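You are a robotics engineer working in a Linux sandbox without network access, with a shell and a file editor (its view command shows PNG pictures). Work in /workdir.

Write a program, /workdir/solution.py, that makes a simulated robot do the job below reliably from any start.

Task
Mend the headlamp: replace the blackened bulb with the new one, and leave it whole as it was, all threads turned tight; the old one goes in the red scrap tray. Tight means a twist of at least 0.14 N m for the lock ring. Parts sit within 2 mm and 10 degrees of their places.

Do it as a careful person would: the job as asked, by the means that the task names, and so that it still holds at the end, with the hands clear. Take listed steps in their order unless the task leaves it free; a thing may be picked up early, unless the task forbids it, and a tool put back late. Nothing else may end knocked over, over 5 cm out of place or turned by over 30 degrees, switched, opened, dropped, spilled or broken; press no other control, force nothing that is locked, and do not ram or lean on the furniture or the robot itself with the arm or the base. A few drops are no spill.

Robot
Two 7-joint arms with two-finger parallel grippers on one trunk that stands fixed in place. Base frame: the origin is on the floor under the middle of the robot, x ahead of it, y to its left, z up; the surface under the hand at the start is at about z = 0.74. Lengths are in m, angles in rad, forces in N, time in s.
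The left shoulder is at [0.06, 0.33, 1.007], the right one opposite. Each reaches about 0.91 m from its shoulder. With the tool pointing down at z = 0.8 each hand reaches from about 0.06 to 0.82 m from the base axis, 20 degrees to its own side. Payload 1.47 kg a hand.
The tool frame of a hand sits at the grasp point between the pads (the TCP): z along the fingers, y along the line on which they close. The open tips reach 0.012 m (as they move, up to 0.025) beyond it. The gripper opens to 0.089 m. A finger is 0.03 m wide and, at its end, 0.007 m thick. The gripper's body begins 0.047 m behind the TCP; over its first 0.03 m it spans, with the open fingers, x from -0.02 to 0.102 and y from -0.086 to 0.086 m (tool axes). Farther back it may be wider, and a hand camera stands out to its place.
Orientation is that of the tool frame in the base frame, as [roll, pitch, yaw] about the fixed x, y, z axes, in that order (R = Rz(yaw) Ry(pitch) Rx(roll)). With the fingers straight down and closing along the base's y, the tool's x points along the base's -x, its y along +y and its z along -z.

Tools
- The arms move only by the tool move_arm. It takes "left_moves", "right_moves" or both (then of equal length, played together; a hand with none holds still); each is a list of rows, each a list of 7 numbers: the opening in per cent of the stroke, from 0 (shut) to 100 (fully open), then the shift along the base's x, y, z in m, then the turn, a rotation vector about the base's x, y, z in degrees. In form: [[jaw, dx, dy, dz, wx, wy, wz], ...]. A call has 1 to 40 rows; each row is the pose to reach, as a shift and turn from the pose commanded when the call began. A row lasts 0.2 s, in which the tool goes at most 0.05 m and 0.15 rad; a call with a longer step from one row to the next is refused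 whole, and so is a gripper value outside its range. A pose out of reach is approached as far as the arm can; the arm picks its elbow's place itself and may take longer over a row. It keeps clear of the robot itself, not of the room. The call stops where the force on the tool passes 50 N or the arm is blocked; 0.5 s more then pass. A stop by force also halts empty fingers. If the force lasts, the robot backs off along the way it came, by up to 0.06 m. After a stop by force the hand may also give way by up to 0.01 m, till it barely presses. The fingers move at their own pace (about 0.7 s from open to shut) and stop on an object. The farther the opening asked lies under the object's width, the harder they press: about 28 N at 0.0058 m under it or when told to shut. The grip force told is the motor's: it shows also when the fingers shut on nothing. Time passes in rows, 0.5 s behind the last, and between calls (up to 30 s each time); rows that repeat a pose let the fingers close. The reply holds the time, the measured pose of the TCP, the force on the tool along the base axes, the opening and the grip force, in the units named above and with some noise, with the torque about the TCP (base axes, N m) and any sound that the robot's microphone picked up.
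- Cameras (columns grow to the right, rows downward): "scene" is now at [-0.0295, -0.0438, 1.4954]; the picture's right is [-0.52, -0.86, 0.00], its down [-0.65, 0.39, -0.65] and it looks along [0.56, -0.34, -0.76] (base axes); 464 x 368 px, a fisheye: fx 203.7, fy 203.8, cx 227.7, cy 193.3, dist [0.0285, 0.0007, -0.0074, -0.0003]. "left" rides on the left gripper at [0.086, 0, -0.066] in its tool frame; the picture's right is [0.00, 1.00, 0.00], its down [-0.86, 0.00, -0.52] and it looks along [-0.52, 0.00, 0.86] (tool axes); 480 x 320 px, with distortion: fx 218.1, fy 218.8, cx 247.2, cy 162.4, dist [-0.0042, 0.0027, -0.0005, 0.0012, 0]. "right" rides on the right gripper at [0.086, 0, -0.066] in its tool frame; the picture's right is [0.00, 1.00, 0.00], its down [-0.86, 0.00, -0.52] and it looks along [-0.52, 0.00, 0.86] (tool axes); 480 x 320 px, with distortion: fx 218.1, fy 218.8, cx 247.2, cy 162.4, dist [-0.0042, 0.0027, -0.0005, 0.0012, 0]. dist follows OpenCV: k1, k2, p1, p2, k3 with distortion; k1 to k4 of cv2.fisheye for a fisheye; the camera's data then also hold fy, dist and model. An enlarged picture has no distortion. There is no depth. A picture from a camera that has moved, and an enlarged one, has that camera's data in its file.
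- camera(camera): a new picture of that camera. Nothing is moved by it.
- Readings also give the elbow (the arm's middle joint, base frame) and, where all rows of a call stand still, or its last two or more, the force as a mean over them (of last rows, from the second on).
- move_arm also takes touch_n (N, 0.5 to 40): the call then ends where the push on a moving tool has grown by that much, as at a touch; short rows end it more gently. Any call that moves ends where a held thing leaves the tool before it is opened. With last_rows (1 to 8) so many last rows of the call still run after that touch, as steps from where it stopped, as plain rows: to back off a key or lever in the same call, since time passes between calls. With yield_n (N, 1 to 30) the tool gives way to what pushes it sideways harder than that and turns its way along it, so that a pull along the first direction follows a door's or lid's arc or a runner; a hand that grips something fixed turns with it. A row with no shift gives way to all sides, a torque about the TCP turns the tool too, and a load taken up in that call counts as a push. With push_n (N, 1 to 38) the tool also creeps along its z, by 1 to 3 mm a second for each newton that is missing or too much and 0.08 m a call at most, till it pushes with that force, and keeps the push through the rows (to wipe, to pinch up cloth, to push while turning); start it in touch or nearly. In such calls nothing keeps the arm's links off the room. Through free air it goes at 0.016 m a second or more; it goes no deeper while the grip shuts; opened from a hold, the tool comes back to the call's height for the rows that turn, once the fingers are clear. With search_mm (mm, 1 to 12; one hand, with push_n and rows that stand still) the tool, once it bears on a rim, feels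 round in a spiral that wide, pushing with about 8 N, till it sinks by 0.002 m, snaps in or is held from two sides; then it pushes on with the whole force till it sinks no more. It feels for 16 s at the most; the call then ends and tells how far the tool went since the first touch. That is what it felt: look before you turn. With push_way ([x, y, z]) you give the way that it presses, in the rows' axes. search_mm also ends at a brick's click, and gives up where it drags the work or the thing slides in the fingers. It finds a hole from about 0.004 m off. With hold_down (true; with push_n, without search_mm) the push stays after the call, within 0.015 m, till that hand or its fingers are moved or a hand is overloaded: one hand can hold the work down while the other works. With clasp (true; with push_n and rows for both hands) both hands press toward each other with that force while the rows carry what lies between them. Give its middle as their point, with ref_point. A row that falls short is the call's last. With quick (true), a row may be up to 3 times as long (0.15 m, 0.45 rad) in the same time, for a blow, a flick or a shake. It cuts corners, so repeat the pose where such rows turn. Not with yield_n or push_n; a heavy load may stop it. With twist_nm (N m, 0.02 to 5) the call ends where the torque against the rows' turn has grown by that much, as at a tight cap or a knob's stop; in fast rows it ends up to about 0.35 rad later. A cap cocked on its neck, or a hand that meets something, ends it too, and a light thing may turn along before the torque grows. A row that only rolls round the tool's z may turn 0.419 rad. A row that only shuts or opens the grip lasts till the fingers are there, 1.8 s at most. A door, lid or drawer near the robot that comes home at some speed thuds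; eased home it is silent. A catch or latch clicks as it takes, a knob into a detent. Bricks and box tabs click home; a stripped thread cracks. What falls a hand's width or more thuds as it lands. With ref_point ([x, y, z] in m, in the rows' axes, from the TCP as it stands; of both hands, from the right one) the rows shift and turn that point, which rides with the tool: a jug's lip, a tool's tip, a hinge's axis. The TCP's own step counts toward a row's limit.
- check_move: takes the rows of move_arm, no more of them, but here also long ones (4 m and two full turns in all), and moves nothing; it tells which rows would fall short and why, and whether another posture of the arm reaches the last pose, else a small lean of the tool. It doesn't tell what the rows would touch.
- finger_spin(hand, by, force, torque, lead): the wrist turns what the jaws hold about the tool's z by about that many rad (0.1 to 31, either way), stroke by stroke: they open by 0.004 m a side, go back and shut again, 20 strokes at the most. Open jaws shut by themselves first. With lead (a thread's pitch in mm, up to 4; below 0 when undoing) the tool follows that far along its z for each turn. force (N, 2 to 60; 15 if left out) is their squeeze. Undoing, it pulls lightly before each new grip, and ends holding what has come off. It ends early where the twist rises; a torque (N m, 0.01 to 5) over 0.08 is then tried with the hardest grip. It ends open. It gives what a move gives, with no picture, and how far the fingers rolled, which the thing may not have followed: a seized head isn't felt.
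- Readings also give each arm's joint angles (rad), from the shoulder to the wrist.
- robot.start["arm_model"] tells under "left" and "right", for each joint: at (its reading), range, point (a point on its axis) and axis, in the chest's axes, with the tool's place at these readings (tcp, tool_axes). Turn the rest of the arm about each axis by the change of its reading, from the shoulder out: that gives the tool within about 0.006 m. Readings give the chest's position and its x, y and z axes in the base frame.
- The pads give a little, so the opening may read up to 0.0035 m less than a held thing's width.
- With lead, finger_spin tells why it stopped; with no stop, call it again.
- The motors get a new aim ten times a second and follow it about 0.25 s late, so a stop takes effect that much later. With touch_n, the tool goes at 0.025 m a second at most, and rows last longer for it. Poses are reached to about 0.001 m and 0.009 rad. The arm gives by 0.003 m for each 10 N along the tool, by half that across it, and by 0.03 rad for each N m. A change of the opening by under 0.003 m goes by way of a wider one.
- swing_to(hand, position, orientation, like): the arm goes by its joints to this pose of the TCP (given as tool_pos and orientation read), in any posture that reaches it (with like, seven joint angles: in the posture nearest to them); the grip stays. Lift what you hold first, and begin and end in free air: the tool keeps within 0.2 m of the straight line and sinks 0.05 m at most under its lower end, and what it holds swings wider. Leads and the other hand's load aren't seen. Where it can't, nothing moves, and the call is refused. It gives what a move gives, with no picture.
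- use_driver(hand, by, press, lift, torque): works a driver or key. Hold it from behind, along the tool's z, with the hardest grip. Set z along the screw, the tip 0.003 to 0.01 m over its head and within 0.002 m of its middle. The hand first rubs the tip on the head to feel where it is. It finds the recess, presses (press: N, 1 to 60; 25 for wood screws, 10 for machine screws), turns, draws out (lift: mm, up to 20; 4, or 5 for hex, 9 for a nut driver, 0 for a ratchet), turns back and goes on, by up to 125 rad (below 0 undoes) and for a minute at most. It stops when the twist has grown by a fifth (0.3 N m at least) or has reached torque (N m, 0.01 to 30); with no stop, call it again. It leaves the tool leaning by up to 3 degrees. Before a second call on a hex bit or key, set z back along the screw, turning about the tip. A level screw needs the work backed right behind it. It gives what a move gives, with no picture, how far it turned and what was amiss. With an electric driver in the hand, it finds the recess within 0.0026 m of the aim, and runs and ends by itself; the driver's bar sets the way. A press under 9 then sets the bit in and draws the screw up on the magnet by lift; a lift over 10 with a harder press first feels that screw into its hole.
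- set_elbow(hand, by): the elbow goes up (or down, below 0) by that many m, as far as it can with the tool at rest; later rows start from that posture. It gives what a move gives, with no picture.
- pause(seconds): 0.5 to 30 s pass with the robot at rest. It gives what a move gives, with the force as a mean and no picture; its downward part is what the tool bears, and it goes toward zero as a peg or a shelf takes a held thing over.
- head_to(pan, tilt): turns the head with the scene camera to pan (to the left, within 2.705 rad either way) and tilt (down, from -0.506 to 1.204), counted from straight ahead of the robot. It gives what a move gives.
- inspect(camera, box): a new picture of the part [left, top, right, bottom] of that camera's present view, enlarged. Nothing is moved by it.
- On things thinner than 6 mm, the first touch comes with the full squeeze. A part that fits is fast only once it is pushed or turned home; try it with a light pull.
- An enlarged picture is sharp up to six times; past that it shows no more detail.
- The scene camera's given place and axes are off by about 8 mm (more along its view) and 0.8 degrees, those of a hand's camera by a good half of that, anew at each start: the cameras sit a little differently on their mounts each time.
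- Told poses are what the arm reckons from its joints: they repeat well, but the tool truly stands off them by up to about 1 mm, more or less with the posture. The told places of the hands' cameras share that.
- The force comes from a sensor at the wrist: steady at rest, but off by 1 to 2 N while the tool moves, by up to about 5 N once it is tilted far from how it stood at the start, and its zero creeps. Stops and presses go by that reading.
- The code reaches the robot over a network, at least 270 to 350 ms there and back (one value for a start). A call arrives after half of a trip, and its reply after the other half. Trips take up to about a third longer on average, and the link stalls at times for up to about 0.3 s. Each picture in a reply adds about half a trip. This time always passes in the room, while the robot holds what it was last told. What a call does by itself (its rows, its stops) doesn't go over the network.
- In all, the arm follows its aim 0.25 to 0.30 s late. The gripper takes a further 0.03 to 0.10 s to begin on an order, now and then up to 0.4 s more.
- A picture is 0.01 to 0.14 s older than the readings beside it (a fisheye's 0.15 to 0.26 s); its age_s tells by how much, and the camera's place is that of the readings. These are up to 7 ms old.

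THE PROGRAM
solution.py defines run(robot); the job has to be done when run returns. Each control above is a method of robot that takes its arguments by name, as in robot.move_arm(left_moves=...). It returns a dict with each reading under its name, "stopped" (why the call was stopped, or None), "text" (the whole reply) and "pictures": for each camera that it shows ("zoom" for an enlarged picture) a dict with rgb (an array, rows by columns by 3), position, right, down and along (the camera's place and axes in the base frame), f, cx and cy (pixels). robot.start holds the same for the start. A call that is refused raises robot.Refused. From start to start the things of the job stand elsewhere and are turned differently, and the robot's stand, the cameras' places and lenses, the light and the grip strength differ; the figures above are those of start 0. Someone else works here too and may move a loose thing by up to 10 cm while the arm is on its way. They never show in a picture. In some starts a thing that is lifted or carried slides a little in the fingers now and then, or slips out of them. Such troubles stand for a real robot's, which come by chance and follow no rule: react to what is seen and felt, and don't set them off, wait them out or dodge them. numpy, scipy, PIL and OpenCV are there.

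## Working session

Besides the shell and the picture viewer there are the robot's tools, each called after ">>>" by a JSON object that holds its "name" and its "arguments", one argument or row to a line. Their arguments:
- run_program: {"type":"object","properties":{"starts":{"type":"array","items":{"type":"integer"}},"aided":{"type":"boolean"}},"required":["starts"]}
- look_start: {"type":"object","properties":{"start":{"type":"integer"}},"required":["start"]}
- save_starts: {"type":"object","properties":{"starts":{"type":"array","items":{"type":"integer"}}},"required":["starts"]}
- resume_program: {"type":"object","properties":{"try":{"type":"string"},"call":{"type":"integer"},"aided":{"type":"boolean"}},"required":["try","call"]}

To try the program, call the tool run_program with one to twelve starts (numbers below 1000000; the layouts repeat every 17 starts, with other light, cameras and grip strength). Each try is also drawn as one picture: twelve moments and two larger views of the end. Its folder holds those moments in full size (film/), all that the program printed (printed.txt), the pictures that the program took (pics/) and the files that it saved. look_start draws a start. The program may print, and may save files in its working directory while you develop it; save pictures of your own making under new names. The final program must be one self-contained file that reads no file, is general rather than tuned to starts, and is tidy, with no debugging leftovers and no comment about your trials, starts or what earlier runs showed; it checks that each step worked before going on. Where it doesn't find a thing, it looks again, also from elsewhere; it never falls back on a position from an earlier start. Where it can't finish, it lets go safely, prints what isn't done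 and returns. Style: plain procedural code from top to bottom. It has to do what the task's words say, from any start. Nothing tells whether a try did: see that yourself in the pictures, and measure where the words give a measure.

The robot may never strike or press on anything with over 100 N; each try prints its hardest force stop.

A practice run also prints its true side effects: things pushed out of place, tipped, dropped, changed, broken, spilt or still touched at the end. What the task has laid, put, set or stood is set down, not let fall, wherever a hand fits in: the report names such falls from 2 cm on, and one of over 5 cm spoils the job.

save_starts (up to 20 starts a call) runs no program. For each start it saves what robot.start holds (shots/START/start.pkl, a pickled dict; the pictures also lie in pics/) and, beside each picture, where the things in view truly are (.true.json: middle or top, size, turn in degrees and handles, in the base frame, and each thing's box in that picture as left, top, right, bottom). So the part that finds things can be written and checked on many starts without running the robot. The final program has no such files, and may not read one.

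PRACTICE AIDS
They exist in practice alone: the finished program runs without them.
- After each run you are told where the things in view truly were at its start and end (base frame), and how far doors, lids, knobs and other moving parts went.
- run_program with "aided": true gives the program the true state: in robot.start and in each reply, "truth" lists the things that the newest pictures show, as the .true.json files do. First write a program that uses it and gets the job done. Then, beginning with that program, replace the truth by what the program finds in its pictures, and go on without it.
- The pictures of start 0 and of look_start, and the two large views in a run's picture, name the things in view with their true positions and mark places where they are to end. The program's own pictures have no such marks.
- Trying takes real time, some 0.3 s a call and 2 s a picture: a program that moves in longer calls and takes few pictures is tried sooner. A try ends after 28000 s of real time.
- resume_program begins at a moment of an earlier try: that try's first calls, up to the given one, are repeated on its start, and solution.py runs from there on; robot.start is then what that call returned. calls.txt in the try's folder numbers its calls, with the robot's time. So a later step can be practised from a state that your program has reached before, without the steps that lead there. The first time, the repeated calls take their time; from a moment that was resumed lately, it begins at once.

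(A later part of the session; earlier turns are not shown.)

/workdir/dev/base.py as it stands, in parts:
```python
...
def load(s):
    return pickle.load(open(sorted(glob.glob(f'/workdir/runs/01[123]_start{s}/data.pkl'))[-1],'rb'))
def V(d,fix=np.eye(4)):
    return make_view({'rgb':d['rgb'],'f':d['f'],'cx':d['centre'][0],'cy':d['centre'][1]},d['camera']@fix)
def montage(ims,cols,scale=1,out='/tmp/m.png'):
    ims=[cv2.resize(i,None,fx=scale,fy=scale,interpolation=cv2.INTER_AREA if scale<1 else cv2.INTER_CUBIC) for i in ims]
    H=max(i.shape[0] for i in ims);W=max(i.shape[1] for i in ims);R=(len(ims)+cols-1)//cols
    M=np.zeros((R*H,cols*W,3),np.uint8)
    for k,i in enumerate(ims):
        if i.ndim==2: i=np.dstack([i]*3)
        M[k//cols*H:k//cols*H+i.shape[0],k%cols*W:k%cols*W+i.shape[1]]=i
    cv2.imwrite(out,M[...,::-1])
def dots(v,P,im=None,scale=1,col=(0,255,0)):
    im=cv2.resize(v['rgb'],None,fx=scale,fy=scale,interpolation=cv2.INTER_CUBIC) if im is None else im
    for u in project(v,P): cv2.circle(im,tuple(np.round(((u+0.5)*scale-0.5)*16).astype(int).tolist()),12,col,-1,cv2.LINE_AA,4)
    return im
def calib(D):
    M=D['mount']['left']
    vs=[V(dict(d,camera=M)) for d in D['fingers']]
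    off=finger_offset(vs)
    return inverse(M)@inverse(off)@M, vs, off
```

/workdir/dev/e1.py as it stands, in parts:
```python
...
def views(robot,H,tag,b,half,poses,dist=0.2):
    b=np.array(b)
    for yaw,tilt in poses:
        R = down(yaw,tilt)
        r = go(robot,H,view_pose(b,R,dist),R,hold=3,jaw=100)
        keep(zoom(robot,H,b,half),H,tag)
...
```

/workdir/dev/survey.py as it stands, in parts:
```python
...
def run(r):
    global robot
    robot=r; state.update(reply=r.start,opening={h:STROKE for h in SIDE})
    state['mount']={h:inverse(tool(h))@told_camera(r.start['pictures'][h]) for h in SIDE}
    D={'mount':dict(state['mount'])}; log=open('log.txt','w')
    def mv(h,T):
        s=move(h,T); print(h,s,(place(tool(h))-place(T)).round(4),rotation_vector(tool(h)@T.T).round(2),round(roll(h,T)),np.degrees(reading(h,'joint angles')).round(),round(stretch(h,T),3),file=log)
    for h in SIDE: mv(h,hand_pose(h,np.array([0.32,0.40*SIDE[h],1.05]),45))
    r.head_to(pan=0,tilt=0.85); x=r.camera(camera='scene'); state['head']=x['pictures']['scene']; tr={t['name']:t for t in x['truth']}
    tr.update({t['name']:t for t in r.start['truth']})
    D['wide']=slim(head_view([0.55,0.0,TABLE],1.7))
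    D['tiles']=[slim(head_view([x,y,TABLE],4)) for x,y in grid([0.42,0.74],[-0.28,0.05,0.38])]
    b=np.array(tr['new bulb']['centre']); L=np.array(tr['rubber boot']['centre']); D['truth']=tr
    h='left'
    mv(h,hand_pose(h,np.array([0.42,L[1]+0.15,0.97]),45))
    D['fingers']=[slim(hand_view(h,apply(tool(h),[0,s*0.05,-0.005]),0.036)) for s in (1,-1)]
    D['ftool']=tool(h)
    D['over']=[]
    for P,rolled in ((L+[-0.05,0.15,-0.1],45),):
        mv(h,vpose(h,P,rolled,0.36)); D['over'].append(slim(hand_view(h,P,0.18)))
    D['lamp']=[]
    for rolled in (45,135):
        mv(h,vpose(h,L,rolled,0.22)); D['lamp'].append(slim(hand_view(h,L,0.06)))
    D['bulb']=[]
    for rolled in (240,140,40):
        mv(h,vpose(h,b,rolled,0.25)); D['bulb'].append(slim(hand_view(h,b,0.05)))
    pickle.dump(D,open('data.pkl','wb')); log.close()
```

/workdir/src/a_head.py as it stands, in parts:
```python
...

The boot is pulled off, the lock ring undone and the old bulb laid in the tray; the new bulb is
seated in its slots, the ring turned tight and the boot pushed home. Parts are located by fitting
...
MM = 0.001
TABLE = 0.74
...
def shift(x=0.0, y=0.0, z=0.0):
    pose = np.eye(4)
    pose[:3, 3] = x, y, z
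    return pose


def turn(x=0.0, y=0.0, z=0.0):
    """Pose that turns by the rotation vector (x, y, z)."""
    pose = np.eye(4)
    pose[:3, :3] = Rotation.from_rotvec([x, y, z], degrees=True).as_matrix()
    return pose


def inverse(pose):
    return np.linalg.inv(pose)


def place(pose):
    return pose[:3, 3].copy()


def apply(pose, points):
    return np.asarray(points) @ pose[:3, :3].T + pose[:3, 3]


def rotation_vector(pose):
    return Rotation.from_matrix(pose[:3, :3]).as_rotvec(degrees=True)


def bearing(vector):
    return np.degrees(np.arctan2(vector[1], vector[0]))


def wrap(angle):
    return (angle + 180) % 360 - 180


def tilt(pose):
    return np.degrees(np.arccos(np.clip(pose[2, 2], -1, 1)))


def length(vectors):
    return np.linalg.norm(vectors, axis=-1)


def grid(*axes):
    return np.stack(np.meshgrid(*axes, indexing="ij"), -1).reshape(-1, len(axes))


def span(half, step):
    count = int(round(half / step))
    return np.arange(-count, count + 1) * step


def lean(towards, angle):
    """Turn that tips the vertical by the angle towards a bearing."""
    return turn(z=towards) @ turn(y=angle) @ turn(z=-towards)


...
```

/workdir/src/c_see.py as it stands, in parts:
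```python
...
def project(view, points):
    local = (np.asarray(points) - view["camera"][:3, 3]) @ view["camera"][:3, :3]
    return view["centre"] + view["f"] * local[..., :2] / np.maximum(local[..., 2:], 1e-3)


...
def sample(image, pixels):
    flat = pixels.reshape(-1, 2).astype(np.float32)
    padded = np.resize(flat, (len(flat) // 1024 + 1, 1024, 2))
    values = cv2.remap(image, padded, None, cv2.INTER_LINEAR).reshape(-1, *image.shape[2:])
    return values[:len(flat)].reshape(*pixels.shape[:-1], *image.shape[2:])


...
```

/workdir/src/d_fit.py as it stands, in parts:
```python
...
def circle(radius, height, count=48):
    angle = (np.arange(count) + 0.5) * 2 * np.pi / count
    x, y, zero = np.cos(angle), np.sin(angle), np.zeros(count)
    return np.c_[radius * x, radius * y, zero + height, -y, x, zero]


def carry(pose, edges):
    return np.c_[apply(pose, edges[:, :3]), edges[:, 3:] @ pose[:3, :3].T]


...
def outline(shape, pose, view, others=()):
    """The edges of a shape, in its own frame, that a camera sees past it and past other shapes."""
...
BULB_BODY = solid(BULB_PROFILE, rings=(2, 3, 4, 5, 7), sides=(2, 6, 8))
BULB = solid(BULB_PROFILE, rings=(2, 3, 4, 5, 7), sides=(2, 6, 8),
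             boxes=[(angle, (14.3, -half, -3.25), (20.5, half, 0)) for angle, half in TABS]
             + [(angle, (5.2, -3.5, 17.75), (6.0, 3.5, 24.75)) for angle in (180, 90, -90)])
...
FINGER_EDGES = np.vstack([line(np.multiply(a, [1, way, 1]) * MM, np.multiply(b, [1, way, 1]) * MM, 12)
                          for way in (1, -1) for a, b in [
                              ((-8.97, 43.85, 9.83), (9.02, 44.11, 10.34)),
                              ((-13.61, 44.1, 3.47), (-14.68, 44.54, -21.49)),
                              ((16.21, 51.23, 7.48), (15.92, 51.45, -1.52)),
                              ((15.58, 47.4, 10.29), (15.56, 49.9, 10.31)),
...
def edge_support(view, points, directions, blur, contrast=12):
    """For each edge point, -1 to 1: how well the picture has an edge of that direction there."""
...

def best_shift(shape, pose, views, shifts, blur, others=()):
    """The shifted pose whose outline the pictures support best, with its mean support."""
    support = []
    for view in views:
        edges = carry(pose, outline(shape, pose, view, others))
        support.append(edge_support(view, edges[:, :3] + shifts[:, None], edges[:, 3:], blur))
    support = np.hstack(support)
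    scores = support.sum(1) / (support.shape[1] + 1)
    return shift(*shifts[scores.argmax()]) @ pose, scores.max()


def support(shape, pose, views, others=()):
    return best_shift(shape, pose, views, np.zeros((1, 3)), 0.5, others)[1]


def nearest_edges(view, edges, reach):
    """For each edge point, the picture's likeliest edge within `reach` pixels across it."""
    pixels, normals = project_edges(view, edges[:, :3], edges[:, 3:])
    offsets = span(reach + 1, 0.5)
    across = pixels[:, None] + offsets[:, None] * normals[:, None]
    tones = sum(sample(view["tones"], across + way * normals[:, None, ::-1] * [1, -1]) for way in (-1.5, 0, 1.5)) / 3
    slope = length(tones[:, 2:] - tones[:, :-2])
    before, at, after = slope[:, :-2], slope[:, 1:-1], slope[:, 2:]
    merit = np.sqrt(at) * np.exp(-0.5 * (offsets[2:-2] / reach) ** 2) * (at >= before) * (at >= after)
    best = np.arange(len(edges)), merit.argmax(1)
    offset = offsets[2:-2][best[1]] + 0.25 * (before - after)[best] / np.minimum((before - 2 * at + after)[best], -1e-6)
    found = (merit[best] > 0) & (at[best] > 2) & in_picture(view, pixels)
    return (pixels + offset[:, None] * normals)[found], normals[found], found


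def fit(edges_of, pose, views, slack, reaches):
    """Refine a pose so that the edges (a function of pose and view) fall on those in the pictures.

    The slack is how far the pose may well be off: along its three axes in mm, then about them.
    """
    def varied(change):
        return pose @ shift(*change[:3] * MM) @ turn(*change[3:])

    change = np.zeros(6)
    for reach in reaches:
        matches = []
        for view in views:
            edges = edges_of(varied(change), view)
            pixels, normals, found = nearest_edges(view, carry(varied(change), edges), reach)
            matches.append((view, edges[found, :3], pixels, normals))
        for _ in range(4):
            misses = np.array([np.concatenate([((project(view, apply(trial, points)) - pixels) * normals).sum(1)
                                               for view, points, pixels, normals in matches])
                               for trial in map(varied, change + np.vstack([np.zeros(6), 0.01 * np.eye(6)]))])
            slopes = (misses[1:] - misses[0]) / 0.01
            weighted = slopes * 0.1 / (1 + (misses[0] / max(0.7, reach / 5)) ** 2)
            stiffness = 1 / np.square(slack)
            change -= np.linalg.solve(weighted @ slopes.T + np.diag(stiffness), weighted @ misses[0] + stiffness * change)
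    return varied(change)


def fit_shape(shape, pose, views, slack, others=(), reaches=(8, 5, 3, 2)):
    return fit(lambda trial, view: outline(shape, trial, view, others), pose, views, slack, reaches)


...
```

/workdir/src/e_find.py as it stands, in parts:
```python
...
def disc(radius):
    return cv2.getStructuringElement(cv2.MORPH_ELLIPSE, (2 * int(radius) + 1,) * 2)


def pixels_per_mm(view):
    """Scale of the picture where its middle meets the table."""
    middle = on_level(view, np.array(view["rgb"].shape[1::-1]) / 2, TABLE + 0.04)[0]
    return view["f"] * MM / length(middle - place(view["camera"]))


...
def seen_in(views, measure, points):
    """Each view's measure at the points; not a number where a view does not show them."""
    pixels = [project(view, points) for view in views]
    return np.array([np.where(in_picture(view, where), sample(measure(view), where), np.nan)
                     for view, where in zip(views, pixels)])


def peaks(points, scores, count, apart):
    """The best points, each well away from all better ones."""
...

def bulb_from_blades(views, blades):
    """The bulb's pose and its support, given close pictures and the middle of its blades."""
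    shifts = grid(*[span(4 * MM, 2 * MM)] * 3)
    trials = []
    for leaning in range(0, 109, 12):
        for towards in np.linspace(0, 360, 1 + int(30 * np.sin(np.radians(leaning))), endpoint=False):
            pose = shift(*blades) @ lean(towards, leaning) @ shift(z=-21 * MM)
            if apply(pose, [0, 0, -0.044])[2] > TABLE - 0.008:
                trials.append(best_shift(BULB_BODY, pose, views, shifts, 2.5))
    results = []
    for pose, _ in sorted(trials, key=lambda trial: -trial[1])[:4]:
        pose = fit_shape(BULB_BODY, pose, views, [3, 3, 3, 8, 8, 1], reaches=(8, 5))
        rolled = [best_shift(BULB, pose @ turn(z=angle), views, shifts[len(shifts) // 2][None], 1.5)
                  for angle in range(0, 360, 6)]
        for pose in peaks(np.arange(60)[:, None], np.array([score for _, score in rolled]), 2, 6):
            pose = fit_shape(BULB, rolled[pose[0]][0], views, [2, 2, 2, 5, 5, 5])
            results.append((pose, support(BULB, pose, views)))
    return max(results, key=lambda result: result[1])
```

```bash
cd /workdir && cat > /tmp/a.py <<'EOF'
exec(open('/workdir/dev/base.py').read())
ims=[]; OUT={}
for s in range(17,34):
    D=load(s); tb=D['truth']['new bulb']; b=np.array(tb['centre']); fix,_,_=calib(D)
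    vs=[V(d,fix) for d in D['bulb']]; t=time.time()
    P=b+grid(*[span(0.05,0.002)]*3)
    S=np.min(seen_in(vs,brass,P),0); p=peaks(P,S,1,0.04)[0]
    pose,sc=bulb_from_blades(vs,p); OUT[s]=pose
    print(s,'%.3f'%np.nanmax(S),'blade err',(apply(inverse(pose),p)*1000).round(1),'sup %.2f'%sc,[round(support(BULB,pose,[v]),2) for v in vs],'c err',((apply(pose,[0.003,0,-0.0106])-b)*1000).round(1),'tilt %.1f'%tilt(pose),'yaw err %.1f'%wrap(bearing(pose[:3,0])-tb['yaw']+90) if 'yaw' in tb else tb.keys(),'t %.1f'%(time.time()-t))
    if s in(17,26,18,27): ims+=[dots(v,apply(pose,outline(BULB,pose,v)[:,:3]),scale=1.5)[80:400,160:560] for v in vs]
montage(ims,3,1); pickle.dump(OUT,open('/workdir/dev/bulbs.pkl','wb'))
EOF
python3 /tmp/a.py
```

```text
17 0.139 blade err [ 0.1 -2.  18.2] sup 0.47 [np.float64(0.47), np.float64(0.48), np.float64(0.45)] c err [-0.2 -0.3 -2.3] tilt 52.0 yaw err -26.7 t 8.3
18 0.067 blade err [-2.8 -0.9 16.4] sup 0.40 [np.float64(0.44), np.float64(0.58), np.float64(0.17)] c err [-0.4 -1.   1. ] tilt 0.9 yaw err -2.8 t 8.3
19 0.054 blade err [-1.9 -4.8 23.2] sup 0.51 [np.float64(0.7), np.float64(0.64), np.float64(0.18)] c err [0.8 1.3 0.3] tilt 1.2 yaw err -0.0 t 8.6
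20 0.083 blade err [-0.9  1.6 28.1] sup 0.61 [np.float64(0.62), np.float64(0.66), np.float64(0.54)] c err [ 0.5 -1.6  1.3] tilt 0.2 yaw err -0.6 t 7.7
21 0.063 blade err [-2.3 -4.4 20.4] sup 0.57 [np.float64(0.58), np.float64(0.62), np.float64(0.51)] c err [ 0.2 -0.1 -1. ] tilt 0.6 yaw err -0.3 t 7.6
22 0.048 blade err [-4.7  1.8 27.5] sup 0.60 [np.float64(0.62), np.float64(0.64), np.float64(0.55)] c err [0.9 0.8 0. ] tilt 0.7 yaw err 0.6 t 8.6
23 0.069 blade err [-3.1 -2.1 22.7] sup 0.64 [np.float64(0.72), np.float64(0.67), np.float64(0.54)] c err [-0.3  0.3  0.7] tilt 0.1 yaw err 0.1 t 8.1
24 0.048 blade err [-3.3  1.6 13.7] sup 0.26 [np.float64(0.43), np.float64(0.23), np.float64(0.13)] c err [-2.6 -1.7 -2.2] tilt 11.2 yaw err 0.8 t 8.2
25 0.053 blade err [-1.7  2.4 21. ] sup 0.61 [np.float64(0.63), np.float64(0.66), np.float64(0.56)] c err [-0.4  0.2  0.4] tilt 0.0 yaw err -0.0 t 8.6
26 0.169 blade err [-1.  -1.5 21.5] sup 0.37 [np.float64(0.17), np.float64(0.53), np.float64(0.41)] c err [-0.8  0.3 -1.3] tilt 79.3 yaw err -67.1 t 7.5
27 0.086 blade err [-3.3  0.6 19.5] sup 0.21 [np.float64(0.12), np.float64(0.44), np.float64(0.06)] c err [-4.6  3.7 -4.5] tilt 10.2 yaw err 1.4 t 8.6
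28 0.094 blade err [-1.  -0.2 12.5] sup 0.43 [np.float64(0.37), np.float64(0.53), np.float64(0.39)] c err [ 1.8 -1.6  2.6] tilt 5.0 yaw err -1.9 t 8.8
29 0.061 blade err [-2.1 -1.8 23. ] sup 0.60 [np.float64(0.57), np.float64(0.66), np.float64(0.57)] c err [ 0.9 -0.3  0.4] tilt 0.5 yaw err -0.1 t 8.3
30 0.040 blade err [-1.7  3.7 22.2] sup 0.63 [np.float64(0.64), np.float64(0.66), np.float64(0.59)] c err [0.5 0.  1.2] tilt 0.1 yaw err -0.6 t 7.9
31 0.073 blade err [-1.8  2.1 20.1] sup 0.62 [np.float64(0.66), np.float64(0.67), np.float64(0.53)] c err [1.1 1.  1.3] tilt 0.1 yaw err -0.2 t 8.7
32 0.072 blade err [-2.  -1.6 22.5] sup 0.62 [np.float64(0.69), np.float64(0.66), np.float64(0.52)] c err [ 0.1 -0.9  0.9] tilt 0.1 yaw err -0.3 t 8.1
33 0.081 blade err [ 0.5 -0.4 26.1] sup 0.50 [np.float64(0.46), np.float64(0.57), np.float64(0.47)] c err [-0.6 -1.1  1.4] tilt 1.4 yaw err -1.1 t 8.6
```

```bash
cd /workdir && cat > /tmp/a.py <<'EOF'
exec(open('/workdir/dev/base.py').read())
B=pickle.load(open('/workdir/dev/bulbs.pkl','rb'))
for s in range(18,34):
    if s==26: continue
    D=load(s); tb=D['truth']['new bulb']; b=np.array(tb['centre']); fix,fv,off=calib(D)
    vs=[V(d,fix) for d in D['bulb']]
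    true=shift(*b)@turn(z=tb['yaw']-90)@shift(-0.003,0,0.0106)
    out=[]
    for v in vs:
        R=v['camera'][:3,:3]
        sh=grid(span(0.005,0.0005),span(0.005,0.0005),[0])@R.T
        p,_=best_shift(BULB,true,[v],sh,1.5); p=fit_shape(BULB,p,[v],[2,2,2,.3,.3,.3],reaches=(4,3,2))
        d=(place(p)-place(true))@R*1000; out.append(d)
    Lm=[]
    for v in [V(d,fix) for d in D['lamp']]:
        R=v['camera'][:3,:3]; true=shift(*D['truth']['rubber boot']['centre'][:2],0.833)
        sh=grid(span(0.005,0.0005),span(0.005,0.0005),[0])@R.T
        p,_=best_shift(BOOT,true,[v],sh,1.5); p=fit_shape(BOOT,p,[v],[2,2,2,.1,.1,.3],reaches=(4,3,2))
        Lm.append((place(p)-place(true))@R*1000)
    # finger fit with a tighter weight
    cam=fv[0]['camera']; E=carry(inverse(cam),FINGER_EDGES)
    o2=fit(lambda t,v:E,off@cam,fv,[50,50,50,6,6,6],(3,2,2))@inverse(cam)
    print(s,np.array(out).round(1).tolist(),np.array(Lm).round(1).tolist(),'loose rot',rotation_vector(inverse(cam)@inverse(o2)@cam).round(2))
EOF
python3 /tmp/a.py
```

```text
18 [[1.1, 0.2, 0.1], [0.9, -0.2, -0.0], [0.7, 0.2, -0.5]] [[0.6, -0.9, 0.8], [1.4, -0.6, 0.5]] loose rot [ 0.23 -0.6  -0.28]
19 [[-0.7, -0.6, -0.7], [-1.1, 0.6, -0.1], [-0.3, 0.6, -0.8]] [[-0.3, 0.4, 0.3], [-0.7, -0.1, 0.3]] loose rot [-0.12  0.28 -0.21]
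20 [[1.6, 1.3, -0.9], [0.6, -0.5, -1.1], [-1.5, 0.2, -1.4]] [[-0.6, 0.1, -0.0], [0.1, -0.6, -0.9]] loose rot [-0.26  0.17  0.16]
21 [[0.6, -0.8, -0.3], [0.3, -0.9, -0.4], [-0.0, -0.3, -0.4]] [[-0.0, -0.8, 0.7], [0.2, -0.9, 0.5]] loose rot [-0.47  0.13  0.88]
22 [[-0.2, -0.8, -1.0], [-1.2, 0.1, -0.2], [0.1, 0.6, -0.7]] [[-0.2, 0.3, 0.1], [-1.0, -0.5, -0.3]] loose rot [-0.2   0.19  0.4 ]
23 [[-0.5, 0.6, 0.5], [0.1, 0.6, 0.1], [0.2, 0.2, -0.3]] [[0.3, -0.1, 0.6], [-0.4, 0.5, 0.7]] loose rot [ 0.11  0.21 -0.16]
24 [[-0.8, -1.0, -0.5], [-1.4, -0.1, -0.1], [0.0, 0.0, -0.9]] [[0.1, -0.5, 0.5], [-1.1, -0.6, 0.8]] loose rot [-0.32  0.6   0.03]
25 [[-0.3, 0.2, -0.3], [0.2, 0.7, -0.3], [0.4, -0.1, -0.8]] [[0.1, -0.0, 0.7], [0.0, 0.0, 0.8]] loose rot [ 0.03 -0.21  0.06]
27 [[1.0, 1.9, -0.2], [0.8, -0.1, -0.8], [-0.9, 0.1, -0.7]] [[-0.5, -0.4, -0.6], [0.8, 0.2, -0.1]] loose rot [-0.   -0.03 -0.63]
28 [[1.1, 1.8, 0.1], [-0.1, 0.4, -0.6], [-1.2, 1.6, -0.6]] [[-1.0, 1.3, 0.0], [-0.8, 0.1, -0.6]] loose rot [ 0.36  0.54 -0.16]
29 [[0.5, 0.1, -0.2], [-0.7, -0.5, -0.4], [-1.1, 0.6, -0.4]] [[-0.2, 0.3, 0.4], [-0.7, 0.1, 0.3]] loose rot [0.06 0.36 0.18]
30 [[0.5, 0.2, -0.4], [-0.1, 0.5, -0.1], [0.1, 1.1, -0.3]] [[0.4, -0.0, 0.7], [0.3, 0.4, 0.4]] loose rot [ 0.26 -0.02  0.28]
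31 [[-0.2, -0.3, -0.3], [-1.5, 0.9, -0.1], [0.6, 1.8, -0.2]] [[0.5, 1.1, 0.8], [-1.1, 0.6, 0.3]] loose rot [ 0.4   0.2  -0.04]
32 [[0.7, 1.1, 0.2], [0.5, -0.3, -0.3], [-0.7, 0.3, -0.5]] [[-0.3, 0.1, 0.0], [-0.4, -0.1, 0.1]] loose rot [ 0.02  0.04 -0.52]
33 [[0.5, 1.2, 0.5], [1.2, 0.2, -0.4], [0.2, -0.1, -0.8]] [[0.3, -0.5, 1.0], [0.7, -0.2, 1.1]] loose rot [ 0.   -0.16  0.02]
```

```bash
cd /workdir && python3 - <<'EOF'
s=open('src/d_fit.py').read()
a=s.index('def best_shift'); b=s.index('def nearest_edges')
s=s[:a]+'''def match(edges, view, half, step, blur, contrast=12):
    """The shift across the line of sight at which a picture supports the edges best, and that support."""
    shifts = grid(span(half, step), span(half, step), [0]) @ view["camera"][:3, :3].T
    scores = edge_support(view, edges[:, :3] + shifts[:, None], edges[:, 3:], blur, contrast).sum(1) / (len(edges) + 1)
    return shifts[scores.argmax()], scores.max()


'''+s[b:]
a=s.index('def fit(')
s=s[:a]+'''def fit(edges_of, pose, views, shifts, slack):
    """Refine a pose till its edges lie on those in the pictures. Returns it with its support.

    The slack is how far the pose may well be off: along its axes in mm, then about them. Each
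    picture has a small shift of its own, as the arm stands a little off its reading in each posture.
    """
    def varied(change):
        return shift(*change[6:] * MM) @ pose @ shift(*change[:3] * MM) @ turn(*change[3:6])

    change = np.r_[np.zeros(6), np.ravel(shifts) / MM]
    stiffness = 1 / np.r_[slack, np.full(3 * len(views), 0.4)] ** 2
    parts = [np.r_[0:6, 6 + 3 * k:9 + 3 * k] for k in range(len(views))]
    for reach in (6, 4, 3, 2):
        edges = [edges_of(varied(change[part]), view) for view, part in zip(views, parts)]
        matches = [nearest_edges(view, carry(varied(change[part]), own), reach)
                   for view, part, own in zip(views, parts, edges)]
        for _ in range(3):
            curvature, gradient = np.diag(stiffness), stiffness * change
            for view, part, own, (pixels, normals, found) in zip(views, parts, edges, matches):
                misses = np.array([((project(view, apply(varied(trial), own[found, :3])) - pixels) * normals).sum(1)
                                   for trial in change[part] + 0.01 * np.eye(10, 9, -1)])
                slopes = (misses[1:] - misses[0]) / 0.01
                weighted = 0.5 * slopes / (1 + (misses[0] / max(0.7, reach / 4)) ** 2)
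                curvature[np.ix_(part, part)] += weighted @ slopes.T
                gradient[part] += weighted @ misses[0]
            change -= np.linalg.solve(curvature, gradient)
    scores = [match(carry(varied(change[part]), own), view, 0, 1, 0.5)[1] for view, part, own in zip(views, parts, edges)]
    return varied(np.r_[change[:6], 0, 0, 0]), np.mean(scores)


def locate(shape, guesses, views, half, slack, others=()):
    """Search the pictures round each guessed pose, and refine the likeliest. Returns pose and support."""
    def edges_of(pose, view):
        return outline(shape, pose, view, others)

    pixel = length(place(guesses[0]) - place(views[0]["camera"])) / views[0]["f"]
    blur = max(1.5, round(half / 10 / pixel))
    trials = [(guess, [match(carry(guess, edges_of(guess, view)), view, half, 1.3 * blur * pixel, blur)
                       for view in views]) for guess in guesses]
    trials.sort(key=lambda trial: -sum(score for _, score in trial[1]))
    return max((fit(edges_of, guess, views, [moved for moved, _ in matches], slack) for guess, matches in trials[:5]),
               key=lambda result: result[1])


def finger_offset(views):
    """Where the open fingers seem to be in the tool frame, in pictures by a camera at its told place."""
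    camera = views[0]["camera"]
    shifts = grid(*[span(16 * MM, 1.4 * MM)] * 3)
    scores = sum(edge_support(view, FINGER_EDGES[:, :3] + shifts[:, None], FINGER_EDGES[:, 3:], 3, 60).sum(1)
                 for view in views)
    edges = carry(inverse(camera), FINGER_EDGES)
    pose, score = fit(lambda pose, view: edges, shift(*shifts[scores.argmax()]) @ camera, views,
                      np.zeros((len(views), 3)), [9, 9, 9, 0.6, 0.6, 0.6], wobble=0.01)
    return pose @ inverse(camera), score
'''
s=s.replace("def fit(edges_of, pose, views, shifts, slack):","def fit(edges_of, pose, views, shifts, slack, wobble=0.4):").replace("np.full(3 * len(views), 0.4)","np.full(3 * len(views), wobble)")
open('src/d_fit.py','w').write(s)
s=open('src/e_find.py').read()
a=s.index('def bulb_from_blades')
s=s[:a]+'''def rolls(pose, half=180):
    return [pose @ turn(z=angle) for angle in np.arange(-half, half, 6)]


def bulb_from_blades(views, blades):
    """The bulb's pose and its support, given close pictures and the middle of its blades."""
    guesses = [shift(*blades) @ lean(towards, leaning) @ shift(z=-21 * MM) for leaning in range(0, 109, 12)
               for towards in np.linspace(0, 360, 1 + int(30 * np.sin(np.radians(leaning))), endpoint=False)]
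    guesses = [pose for pose in guesses if apply(pose, [0, 0, -0.044])[2] > TABLE - 0.012]
    pose, _ = locate(BULB_BODY, guesses, views, 7 * MM, [9, 9, 9, 8, 8, 1])
    return locate(BULB, rolls(pose), views, 3 * MM, [5, 5, 5, 5, 5, 5])
'''
open('src/e_find.py','w').write(s)
s=open('dev/base.py').read().replace("off=finger_offset(vs)","off,sc=finger_offset(vs)")
open('dev/base.py','w').write(s)
EOF
cat > /tmp/a.py <<'EOF'
exec(open('/workdir/dev/base.py').read())
ims=[]; OUT={}
for s in range(17,34):
    D=load(s); tb=D['truth']['new bulb']; b=np.array(tb['centre']); fix,_,_=calib(D)
    vs=[V(d,fix) for d in D['bulb']]; t=time.time()
    P=b+grid(*[span(0.05,0.002)]*3)
    S=np.min(seen_in(vs,brass,P),0); p=peaks(P,S,1,0.04)[0]
    pose,sc=bulb_from_blades(vs,p); OUT[s]=pose
    print(s,rotation_vector(fix).round(2),'blade err',(apply(inverse(pose),p)*1000).round(1),'sup %.2f'%sc,'c err',((apply(pose,[0.003,0,-0.0106])-b)*1000).round(1),'tilt %.1f'%tilt(pose),'yaw err %.1f'%wrap(bearing(pose[:3,0])-tb['yaw']+90) if 'yaw' in tb else tb.keys(),'t %.1f'%(time.time()-t))
    if s in(17,26,18,27): ims+=[dots(v,apply(pose,outline(BULB,pose,v)[:,:3]),scale=1.5)[80:400,160:560] for v in vs]
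montage(ims,3,1); pickle.dump(OUT,open('/workdir/dev/bulbs.pkl','wb'))
EOF
python3 /tmp/a.py
```

```text
17 [-0.2   0.03 -0.02] blade err [-0.5 -1.1 20.1] sup 0.47 c err [-0.2 -0.3 -1.3] tilt 52.0 yaw err -26.6 t 7.4
18 [ 0.15 -0.41 -0.33] blade err [-3.  -1.6 17.4] sup 0.62 c err [-0.1 -0.3 -0. ] tilt 0.2 yaw err 0.2 t 8.0
19 [-0.08  0.17 -0.17] blade err [-1.9 -4.4 22.7] sup 0.67 c err [0.5 0.6 0.7] tilt 0.0 yaw err -0.1 t 7.2
20 [-0.16  0.12  0.15] blade err [-0.9  1.6 27.4] sup 0.61 c err [ 0.4 -1.6  2. ] tilt 0.2 yaw err -0.4 t 7.1
21 [-0.27  0.18  0.85] blade err [-2.5 -4.5 19.3] sup 0.60 c err [ 0.3 -0.2  0.1] tilt 0.2 yaw err 0.3 t 7.0
22 [-0.14  0.16  0.4 ] blade err [-4.9  1.7 26.7] sup 0.64 c err [0.7 0.6 0.7] tilt 0.1 yaw err 0.3 t 6.8
23 [ 0.06  0.11 -0.13] blade err [-3.2 -2.1 23.1] sup 0.65 c err [-0.4  0.3  0.3] tilt 0.2 yaw err 0.1 t 9.2
24 [-0.21  0.41  0.08] blade err [-2.8  0.6 13.2] sup 0.63 c err [0.4 0.7 0.2] tilt 0.1 yaw err 0.1 t 7.2
25 [ 0.02 -0.12  0.03] blade err [-1.7  2.4 20.8] sup 0.61 c err [-0.3  0.2  0.6] tilt 0.0 yaw err -0.0 t 6.6
26 [-0.27  0.38  0.25] blade err [-0.6 -0.8 22. ] sup 0.52 c err [-1.4  0.4 -0.5] tilt 79.5 yaw err -67.3 t 4.8
27 [ 0.   -0.08 -0.61] blade err [-1.9 -0.1 12.1] sup 0.64 c err [-0.1 -1.3  1.4] tilt 0.1 yaw err -0.5 t 6.2
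28 [ 0.23  0.26 -0.08] blade err [-0.4 -0.1 13.8] sup 0.69 c err [ 0.4 -1.   1.6] tilt 0.1 yaw err -0.2 t 6.3
29 [0.03 0.25 0.21] blade err [-2.  -1.6 23. ] sup 0.64 c err [ 0.7 -0.5  0.4] tilt 0.0 yaw err -0.1 t 5.6
30 [0.16 0.   0.27] blade err [-1.7  3.8 20.7] sup 0.65 c err [0.4 0.1 0.7] tilt 0.0 yaw err -0.2 t 5.5
31 [ 0.27  0.16 -0.04] blade err [-1.1 -0.7 20.8] sup 0.62 c err [1.  0.9 0.6] tilt 0.0 yaw err -0.3 t 5.8
32 [ 0.02 -0.01 -0.5 ] blade err [-2.  -1.5 20.8] sup 0.63 c err [-0.  -1.   0.6] tilt 0.1 yaw err -0.2 t 6.1
33 [-0.   -0.11  0.  ] blade err [-0.  -0.8 26.6] sup 0.61 c err [-0.6 -0.7  0.7] tilt 0.2 yaw err 0.0 t 6.2
```

View /tmp/m.png

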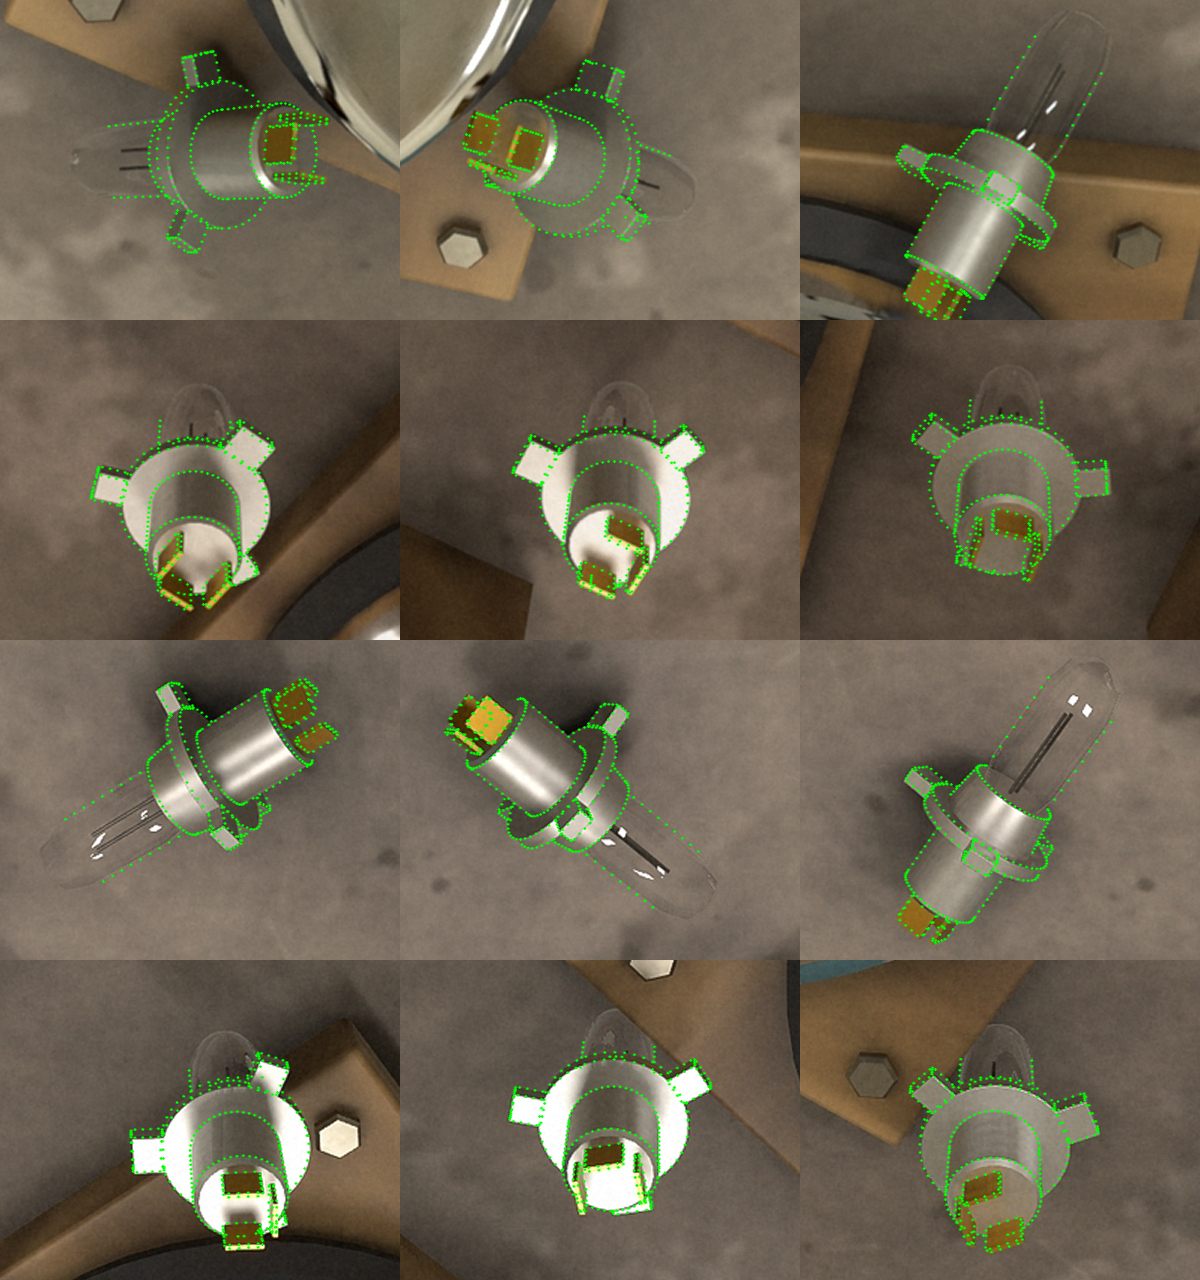

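```bash
cd /workdir && cat > /tmp/a.py <<'EOF'
exec(open('/workdir/dev/base.py').read())
def colours(view): return np.log(cv2.GaussianBlur(view["rgb"].astype(np.float32), (0, 0), 1.0) + 6)
def darkness(view):
    scale=pixels_per_mm(view); g=colours(view).mean(2)
    body=cv2.dilate(g,disc(14*scale))
    return cv2.GaussianBlur(np.minimum(np.median(g),cv2.morphologyEx(g,cv2.MORPH_CLOSE,np.ones((int(90*scale),)*2)))-body,(0,0),10*scale)
ims=[]
for s in range(17,34):
    D=load(s); L=np.array(D['truth']['rubber boot']['centre'])
    T=[V(d) for d in D['tiles']]
    P=grid(np.arange(0.28,0.86,0.004),np.arange(-0.45,0.6,0.004),[0.86]); t=time.time()
    S=np.fmax.reduce(seen_in(T,darkness,P)); pk=peaks(P,S,3,0.08)
    print(s,' | '.join('%.3f d%.0f'%(S[length(P-p).argmin()],length((p-L)[:2])*1000) for p in pk),round(time.time()-t,1))
    W=V(D['wide']); xs=np.arange(0.2,1.3,0.005); ys=np.arange(-0.6,0.7,0.005)
    P=grid(xs,ys,[TABLE]); C=sample(colours(W),project(W,P)).reshape(len(xs),len(ys),3)
    C=C-np.median(C[20:110,60:200],axis=(0,1))
    g=C.mean(2); ch=length(C-g[...,None])
    im=np.dstack([(ch>0.2)*255,(g>0.42)*255,(g<-0.6)*255]).astype(np.uint8)
    ims.append(im[::-1,::-1])
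montage(ims,6,1)
EOF
python3 /tmp/a.py
```

```text
17 1.028 d669 | 0.882 d630 | 0.729 d18 0.1
18 0.964 d666 | 0.908 d624 | 0.724 d29 0.1
19 0.928 d608 | 0.789 d637 | 0.725 d650 0.1
20 0.672 d32 | 0.595 d539 | 0.515 d526 0.1
21 0.787 d33 | 0.611 d493 | 0.586 d507 0.1
22 0.933 d612 | 0.901 d640 | 0.747 d16 0.1
23 0.796 d13 | 0.594 d553 | 0.510 d550 0.1
24 0.772 d16 | 0.622 d430 | 0.453 d420 0.1
25 0.795 d25 | 0.636 d550 | 0.558 d549 0.1
26 0.745 d14 | 0.625 d517 | 0.414 d536 0.1
27 0.754 d12 | 0.563 d452 | 0.513 d443 0.1
28 0.787 d13 | 0.574 d445 | 0.503 d441 0.1
29 0.667 d12 | 0.565 d511 | 0.452 d513 0.1
30 0.736 d599 | 0.720 d15 | 0.611 d592 0.1
31 1.137 d672 | 0.994 d638 | 0.837 d26 0.1
32 0.686 d25 | 0.591 d538 | 0.477 d531 0.1
33 0.742 d13 | 0.537 d499 | 0.532 d500 0.1
```

View /tmp/m.png

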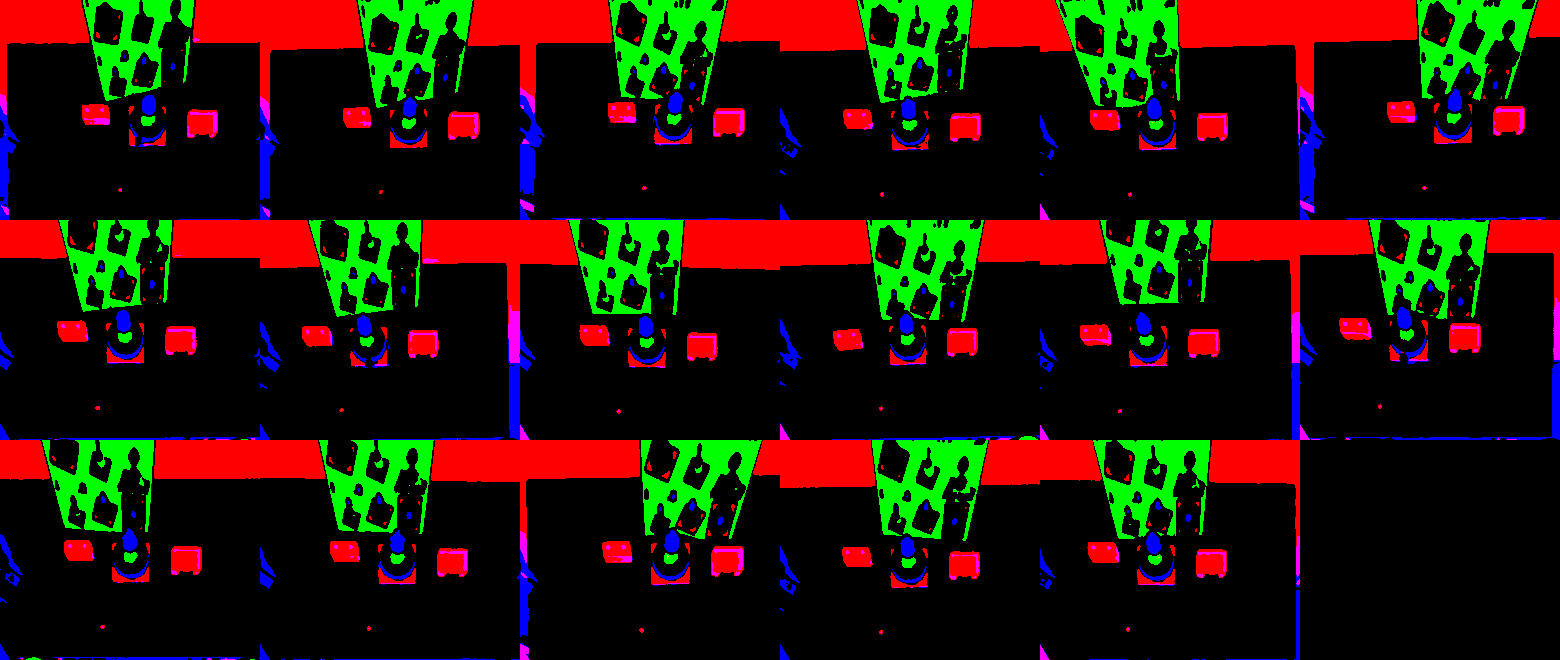

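```bash
cd /workdir && cat > /tmp/a.py <<'EOF'
exec(open('/workdir/dev/base.py').read())
def colours(view): return np.log(cv2.GaussianBlur(view["rgb"].astype(np.float32), (0, 0), 1.0) + 6)
def darkness(view):
    scale=pixels_per_mm(view); g=-cv2.GaussianBlur(colours(view).mean(2),(0,0),10*scale)
    return g-cv2.dilate(g,cv2.circle(0*disc(60*scale),(int(60*scale),)*2,int(60*scale),1))
for s in range(17,34):
    D=load(s); L=np.array(D['truth']['rubber boot']['centre'])
    T=[V(d) for d in D['tiles']]
    P=grid(np.arange(0.28,0.86,0.004),np.arange(-0.45,0.6,0.004),[0.86]); t=time.time()
    S=np.fmax.reduce(seen_in(T,darkness,P)); pk=peaks(P,S,3,0.08)
    fix,_,_=calib(D); o=V(D['over'][0],fix)
    P2=L+grid(*[span(0.1,0.004)]*2,[0]); S2=seen_in([o],darkness,P2)[0]; p2=peaks(P2,S2,1,0.08)[0]
    vs=[V(d,fix) for d in D['lamp']]
    pose,sc=locate(BOOT,[shift(L[0]+0.008,L[1]-0.01,0.838)],vs,0.02,[20,20,20,3,3,1])
    print(s,' | '.join('%.3f d%.0f'%(S[length(P-p).argmin()],length((p-L)[:2])*1000) for p in pk),(p2-L)*1000,np.nanmax(S2).round(2),(place(pose)-[L[0],L[1],0.833])*1000,round(tilt(pose),1),round(sc,2),round(time.time()-t,1))
montage([dots(v,apply(pose,outline(BOOT,pose,v)[:,:3]),scale=1.5) for v in vs],2)
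EOF
python3 /tmp/a.py
```

```text
17 0.793 d16 | 0.477 d657 | 0.402 d174 [96. 24.  0.] 0.29 [-0.181 -0.039 -0.626] 0.1 0.67 0.8
18 0.832 d11 | 0.438 d658 | 0.395 d175 [92. 20.  0.] 0.19 [-0.705 -0.181 -1.273] 0.2 0.65 0.6
19 0.752 d29 | 0.246 d391 | 0.205 d591 [100.  36.   0.] 0.56 [ 0.661  0.176 -0.076] 0.2 0.67 0.6
20 0.769 d20 | 0.410 d215 | 0.208 d522 [-8. -4.  0.] 0.62 [ 0.244 -0.55   0.524] 0.2 0.68 0.7
21 0.842 d10 | 0.355 d508 | 0.326 d190 [-4.  0.  0.] 0.77 [-0.079  0.152 -0.914] 0.5 0.69 0.7
22 0.923 d20 | 0.457 d196 | 0.227 d391 [92. 16.  0.] 0.12 [ 0.889 -0.055  0.104] 0.2 0.66 0.6
23 0.770 d23 | 0.416 d187 | 0.350 d197 [-12.   0.   0.] 0.56 [ 0.105  0.716 -0.527] 0.2 0.69 0.7
24 0.797 d6 | 0.442 d158 | 0.423 d216 [0. 0. 0.] 0.62 [ 0.307  0.673 -0.956] 0.2 0.69 0.6
25 0.824 d9 | 0.408 d126 | 0.279 d398 [100.  52.   0.] 0.99 [ 0.257  0.356 -0.718] 0.2 0.67 0.6
26 0.872 d9 | 0.400 d203 | 0.265 d391 [-4.  0.  0.] 0.65 [-0.72   1.26  -0.859] 0.3 0.67 0.6
27 0.725 d0 | 0.433 d256 | 0.359 d393 [-4.  0.  0.] 0.66 [-0.599 -0.479  0.492] 0.2 0.7 0.7
28 0.828 d24 | 0.412 d149 | 0.350 d254 [-4.  0.  0.] 0.7 [ 0.985 -0.306  0.741] 0.2 0.69 0.6
29 0.751 d11 | 0.312 d371 | 0.235 d503 [-8. -4.  0.] 0.63 [ 0.529  0.301 -0.203] 0.2 0.69 0.6
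30 0.812 d12 | 0.267 d131 | 0.263 d395 [96. 36.  0.] 0.39 [-0.134  0.472 -0.496] 0.2 0.69 0.6
31 0.878 d16 | 0.407 d658 | 0.337 d226 [96. 40.  0.] 0.64 [ 0.914  0.849 -0.237] 0.2 0.67 0.6
32 0.820 d9 | 0.394 d217 | 0.270 d148 [-16.   0.   0.] 0.54 [ 0.271 -0.018  0.019] 0.2 0.69 0.6
33 0.730 d10 | 0.426 d170 | 0.317 d395 [-4.  0.  0.] 0.71 [-0.358  0.365 -1.106] 0.3 0.67 0.6
```

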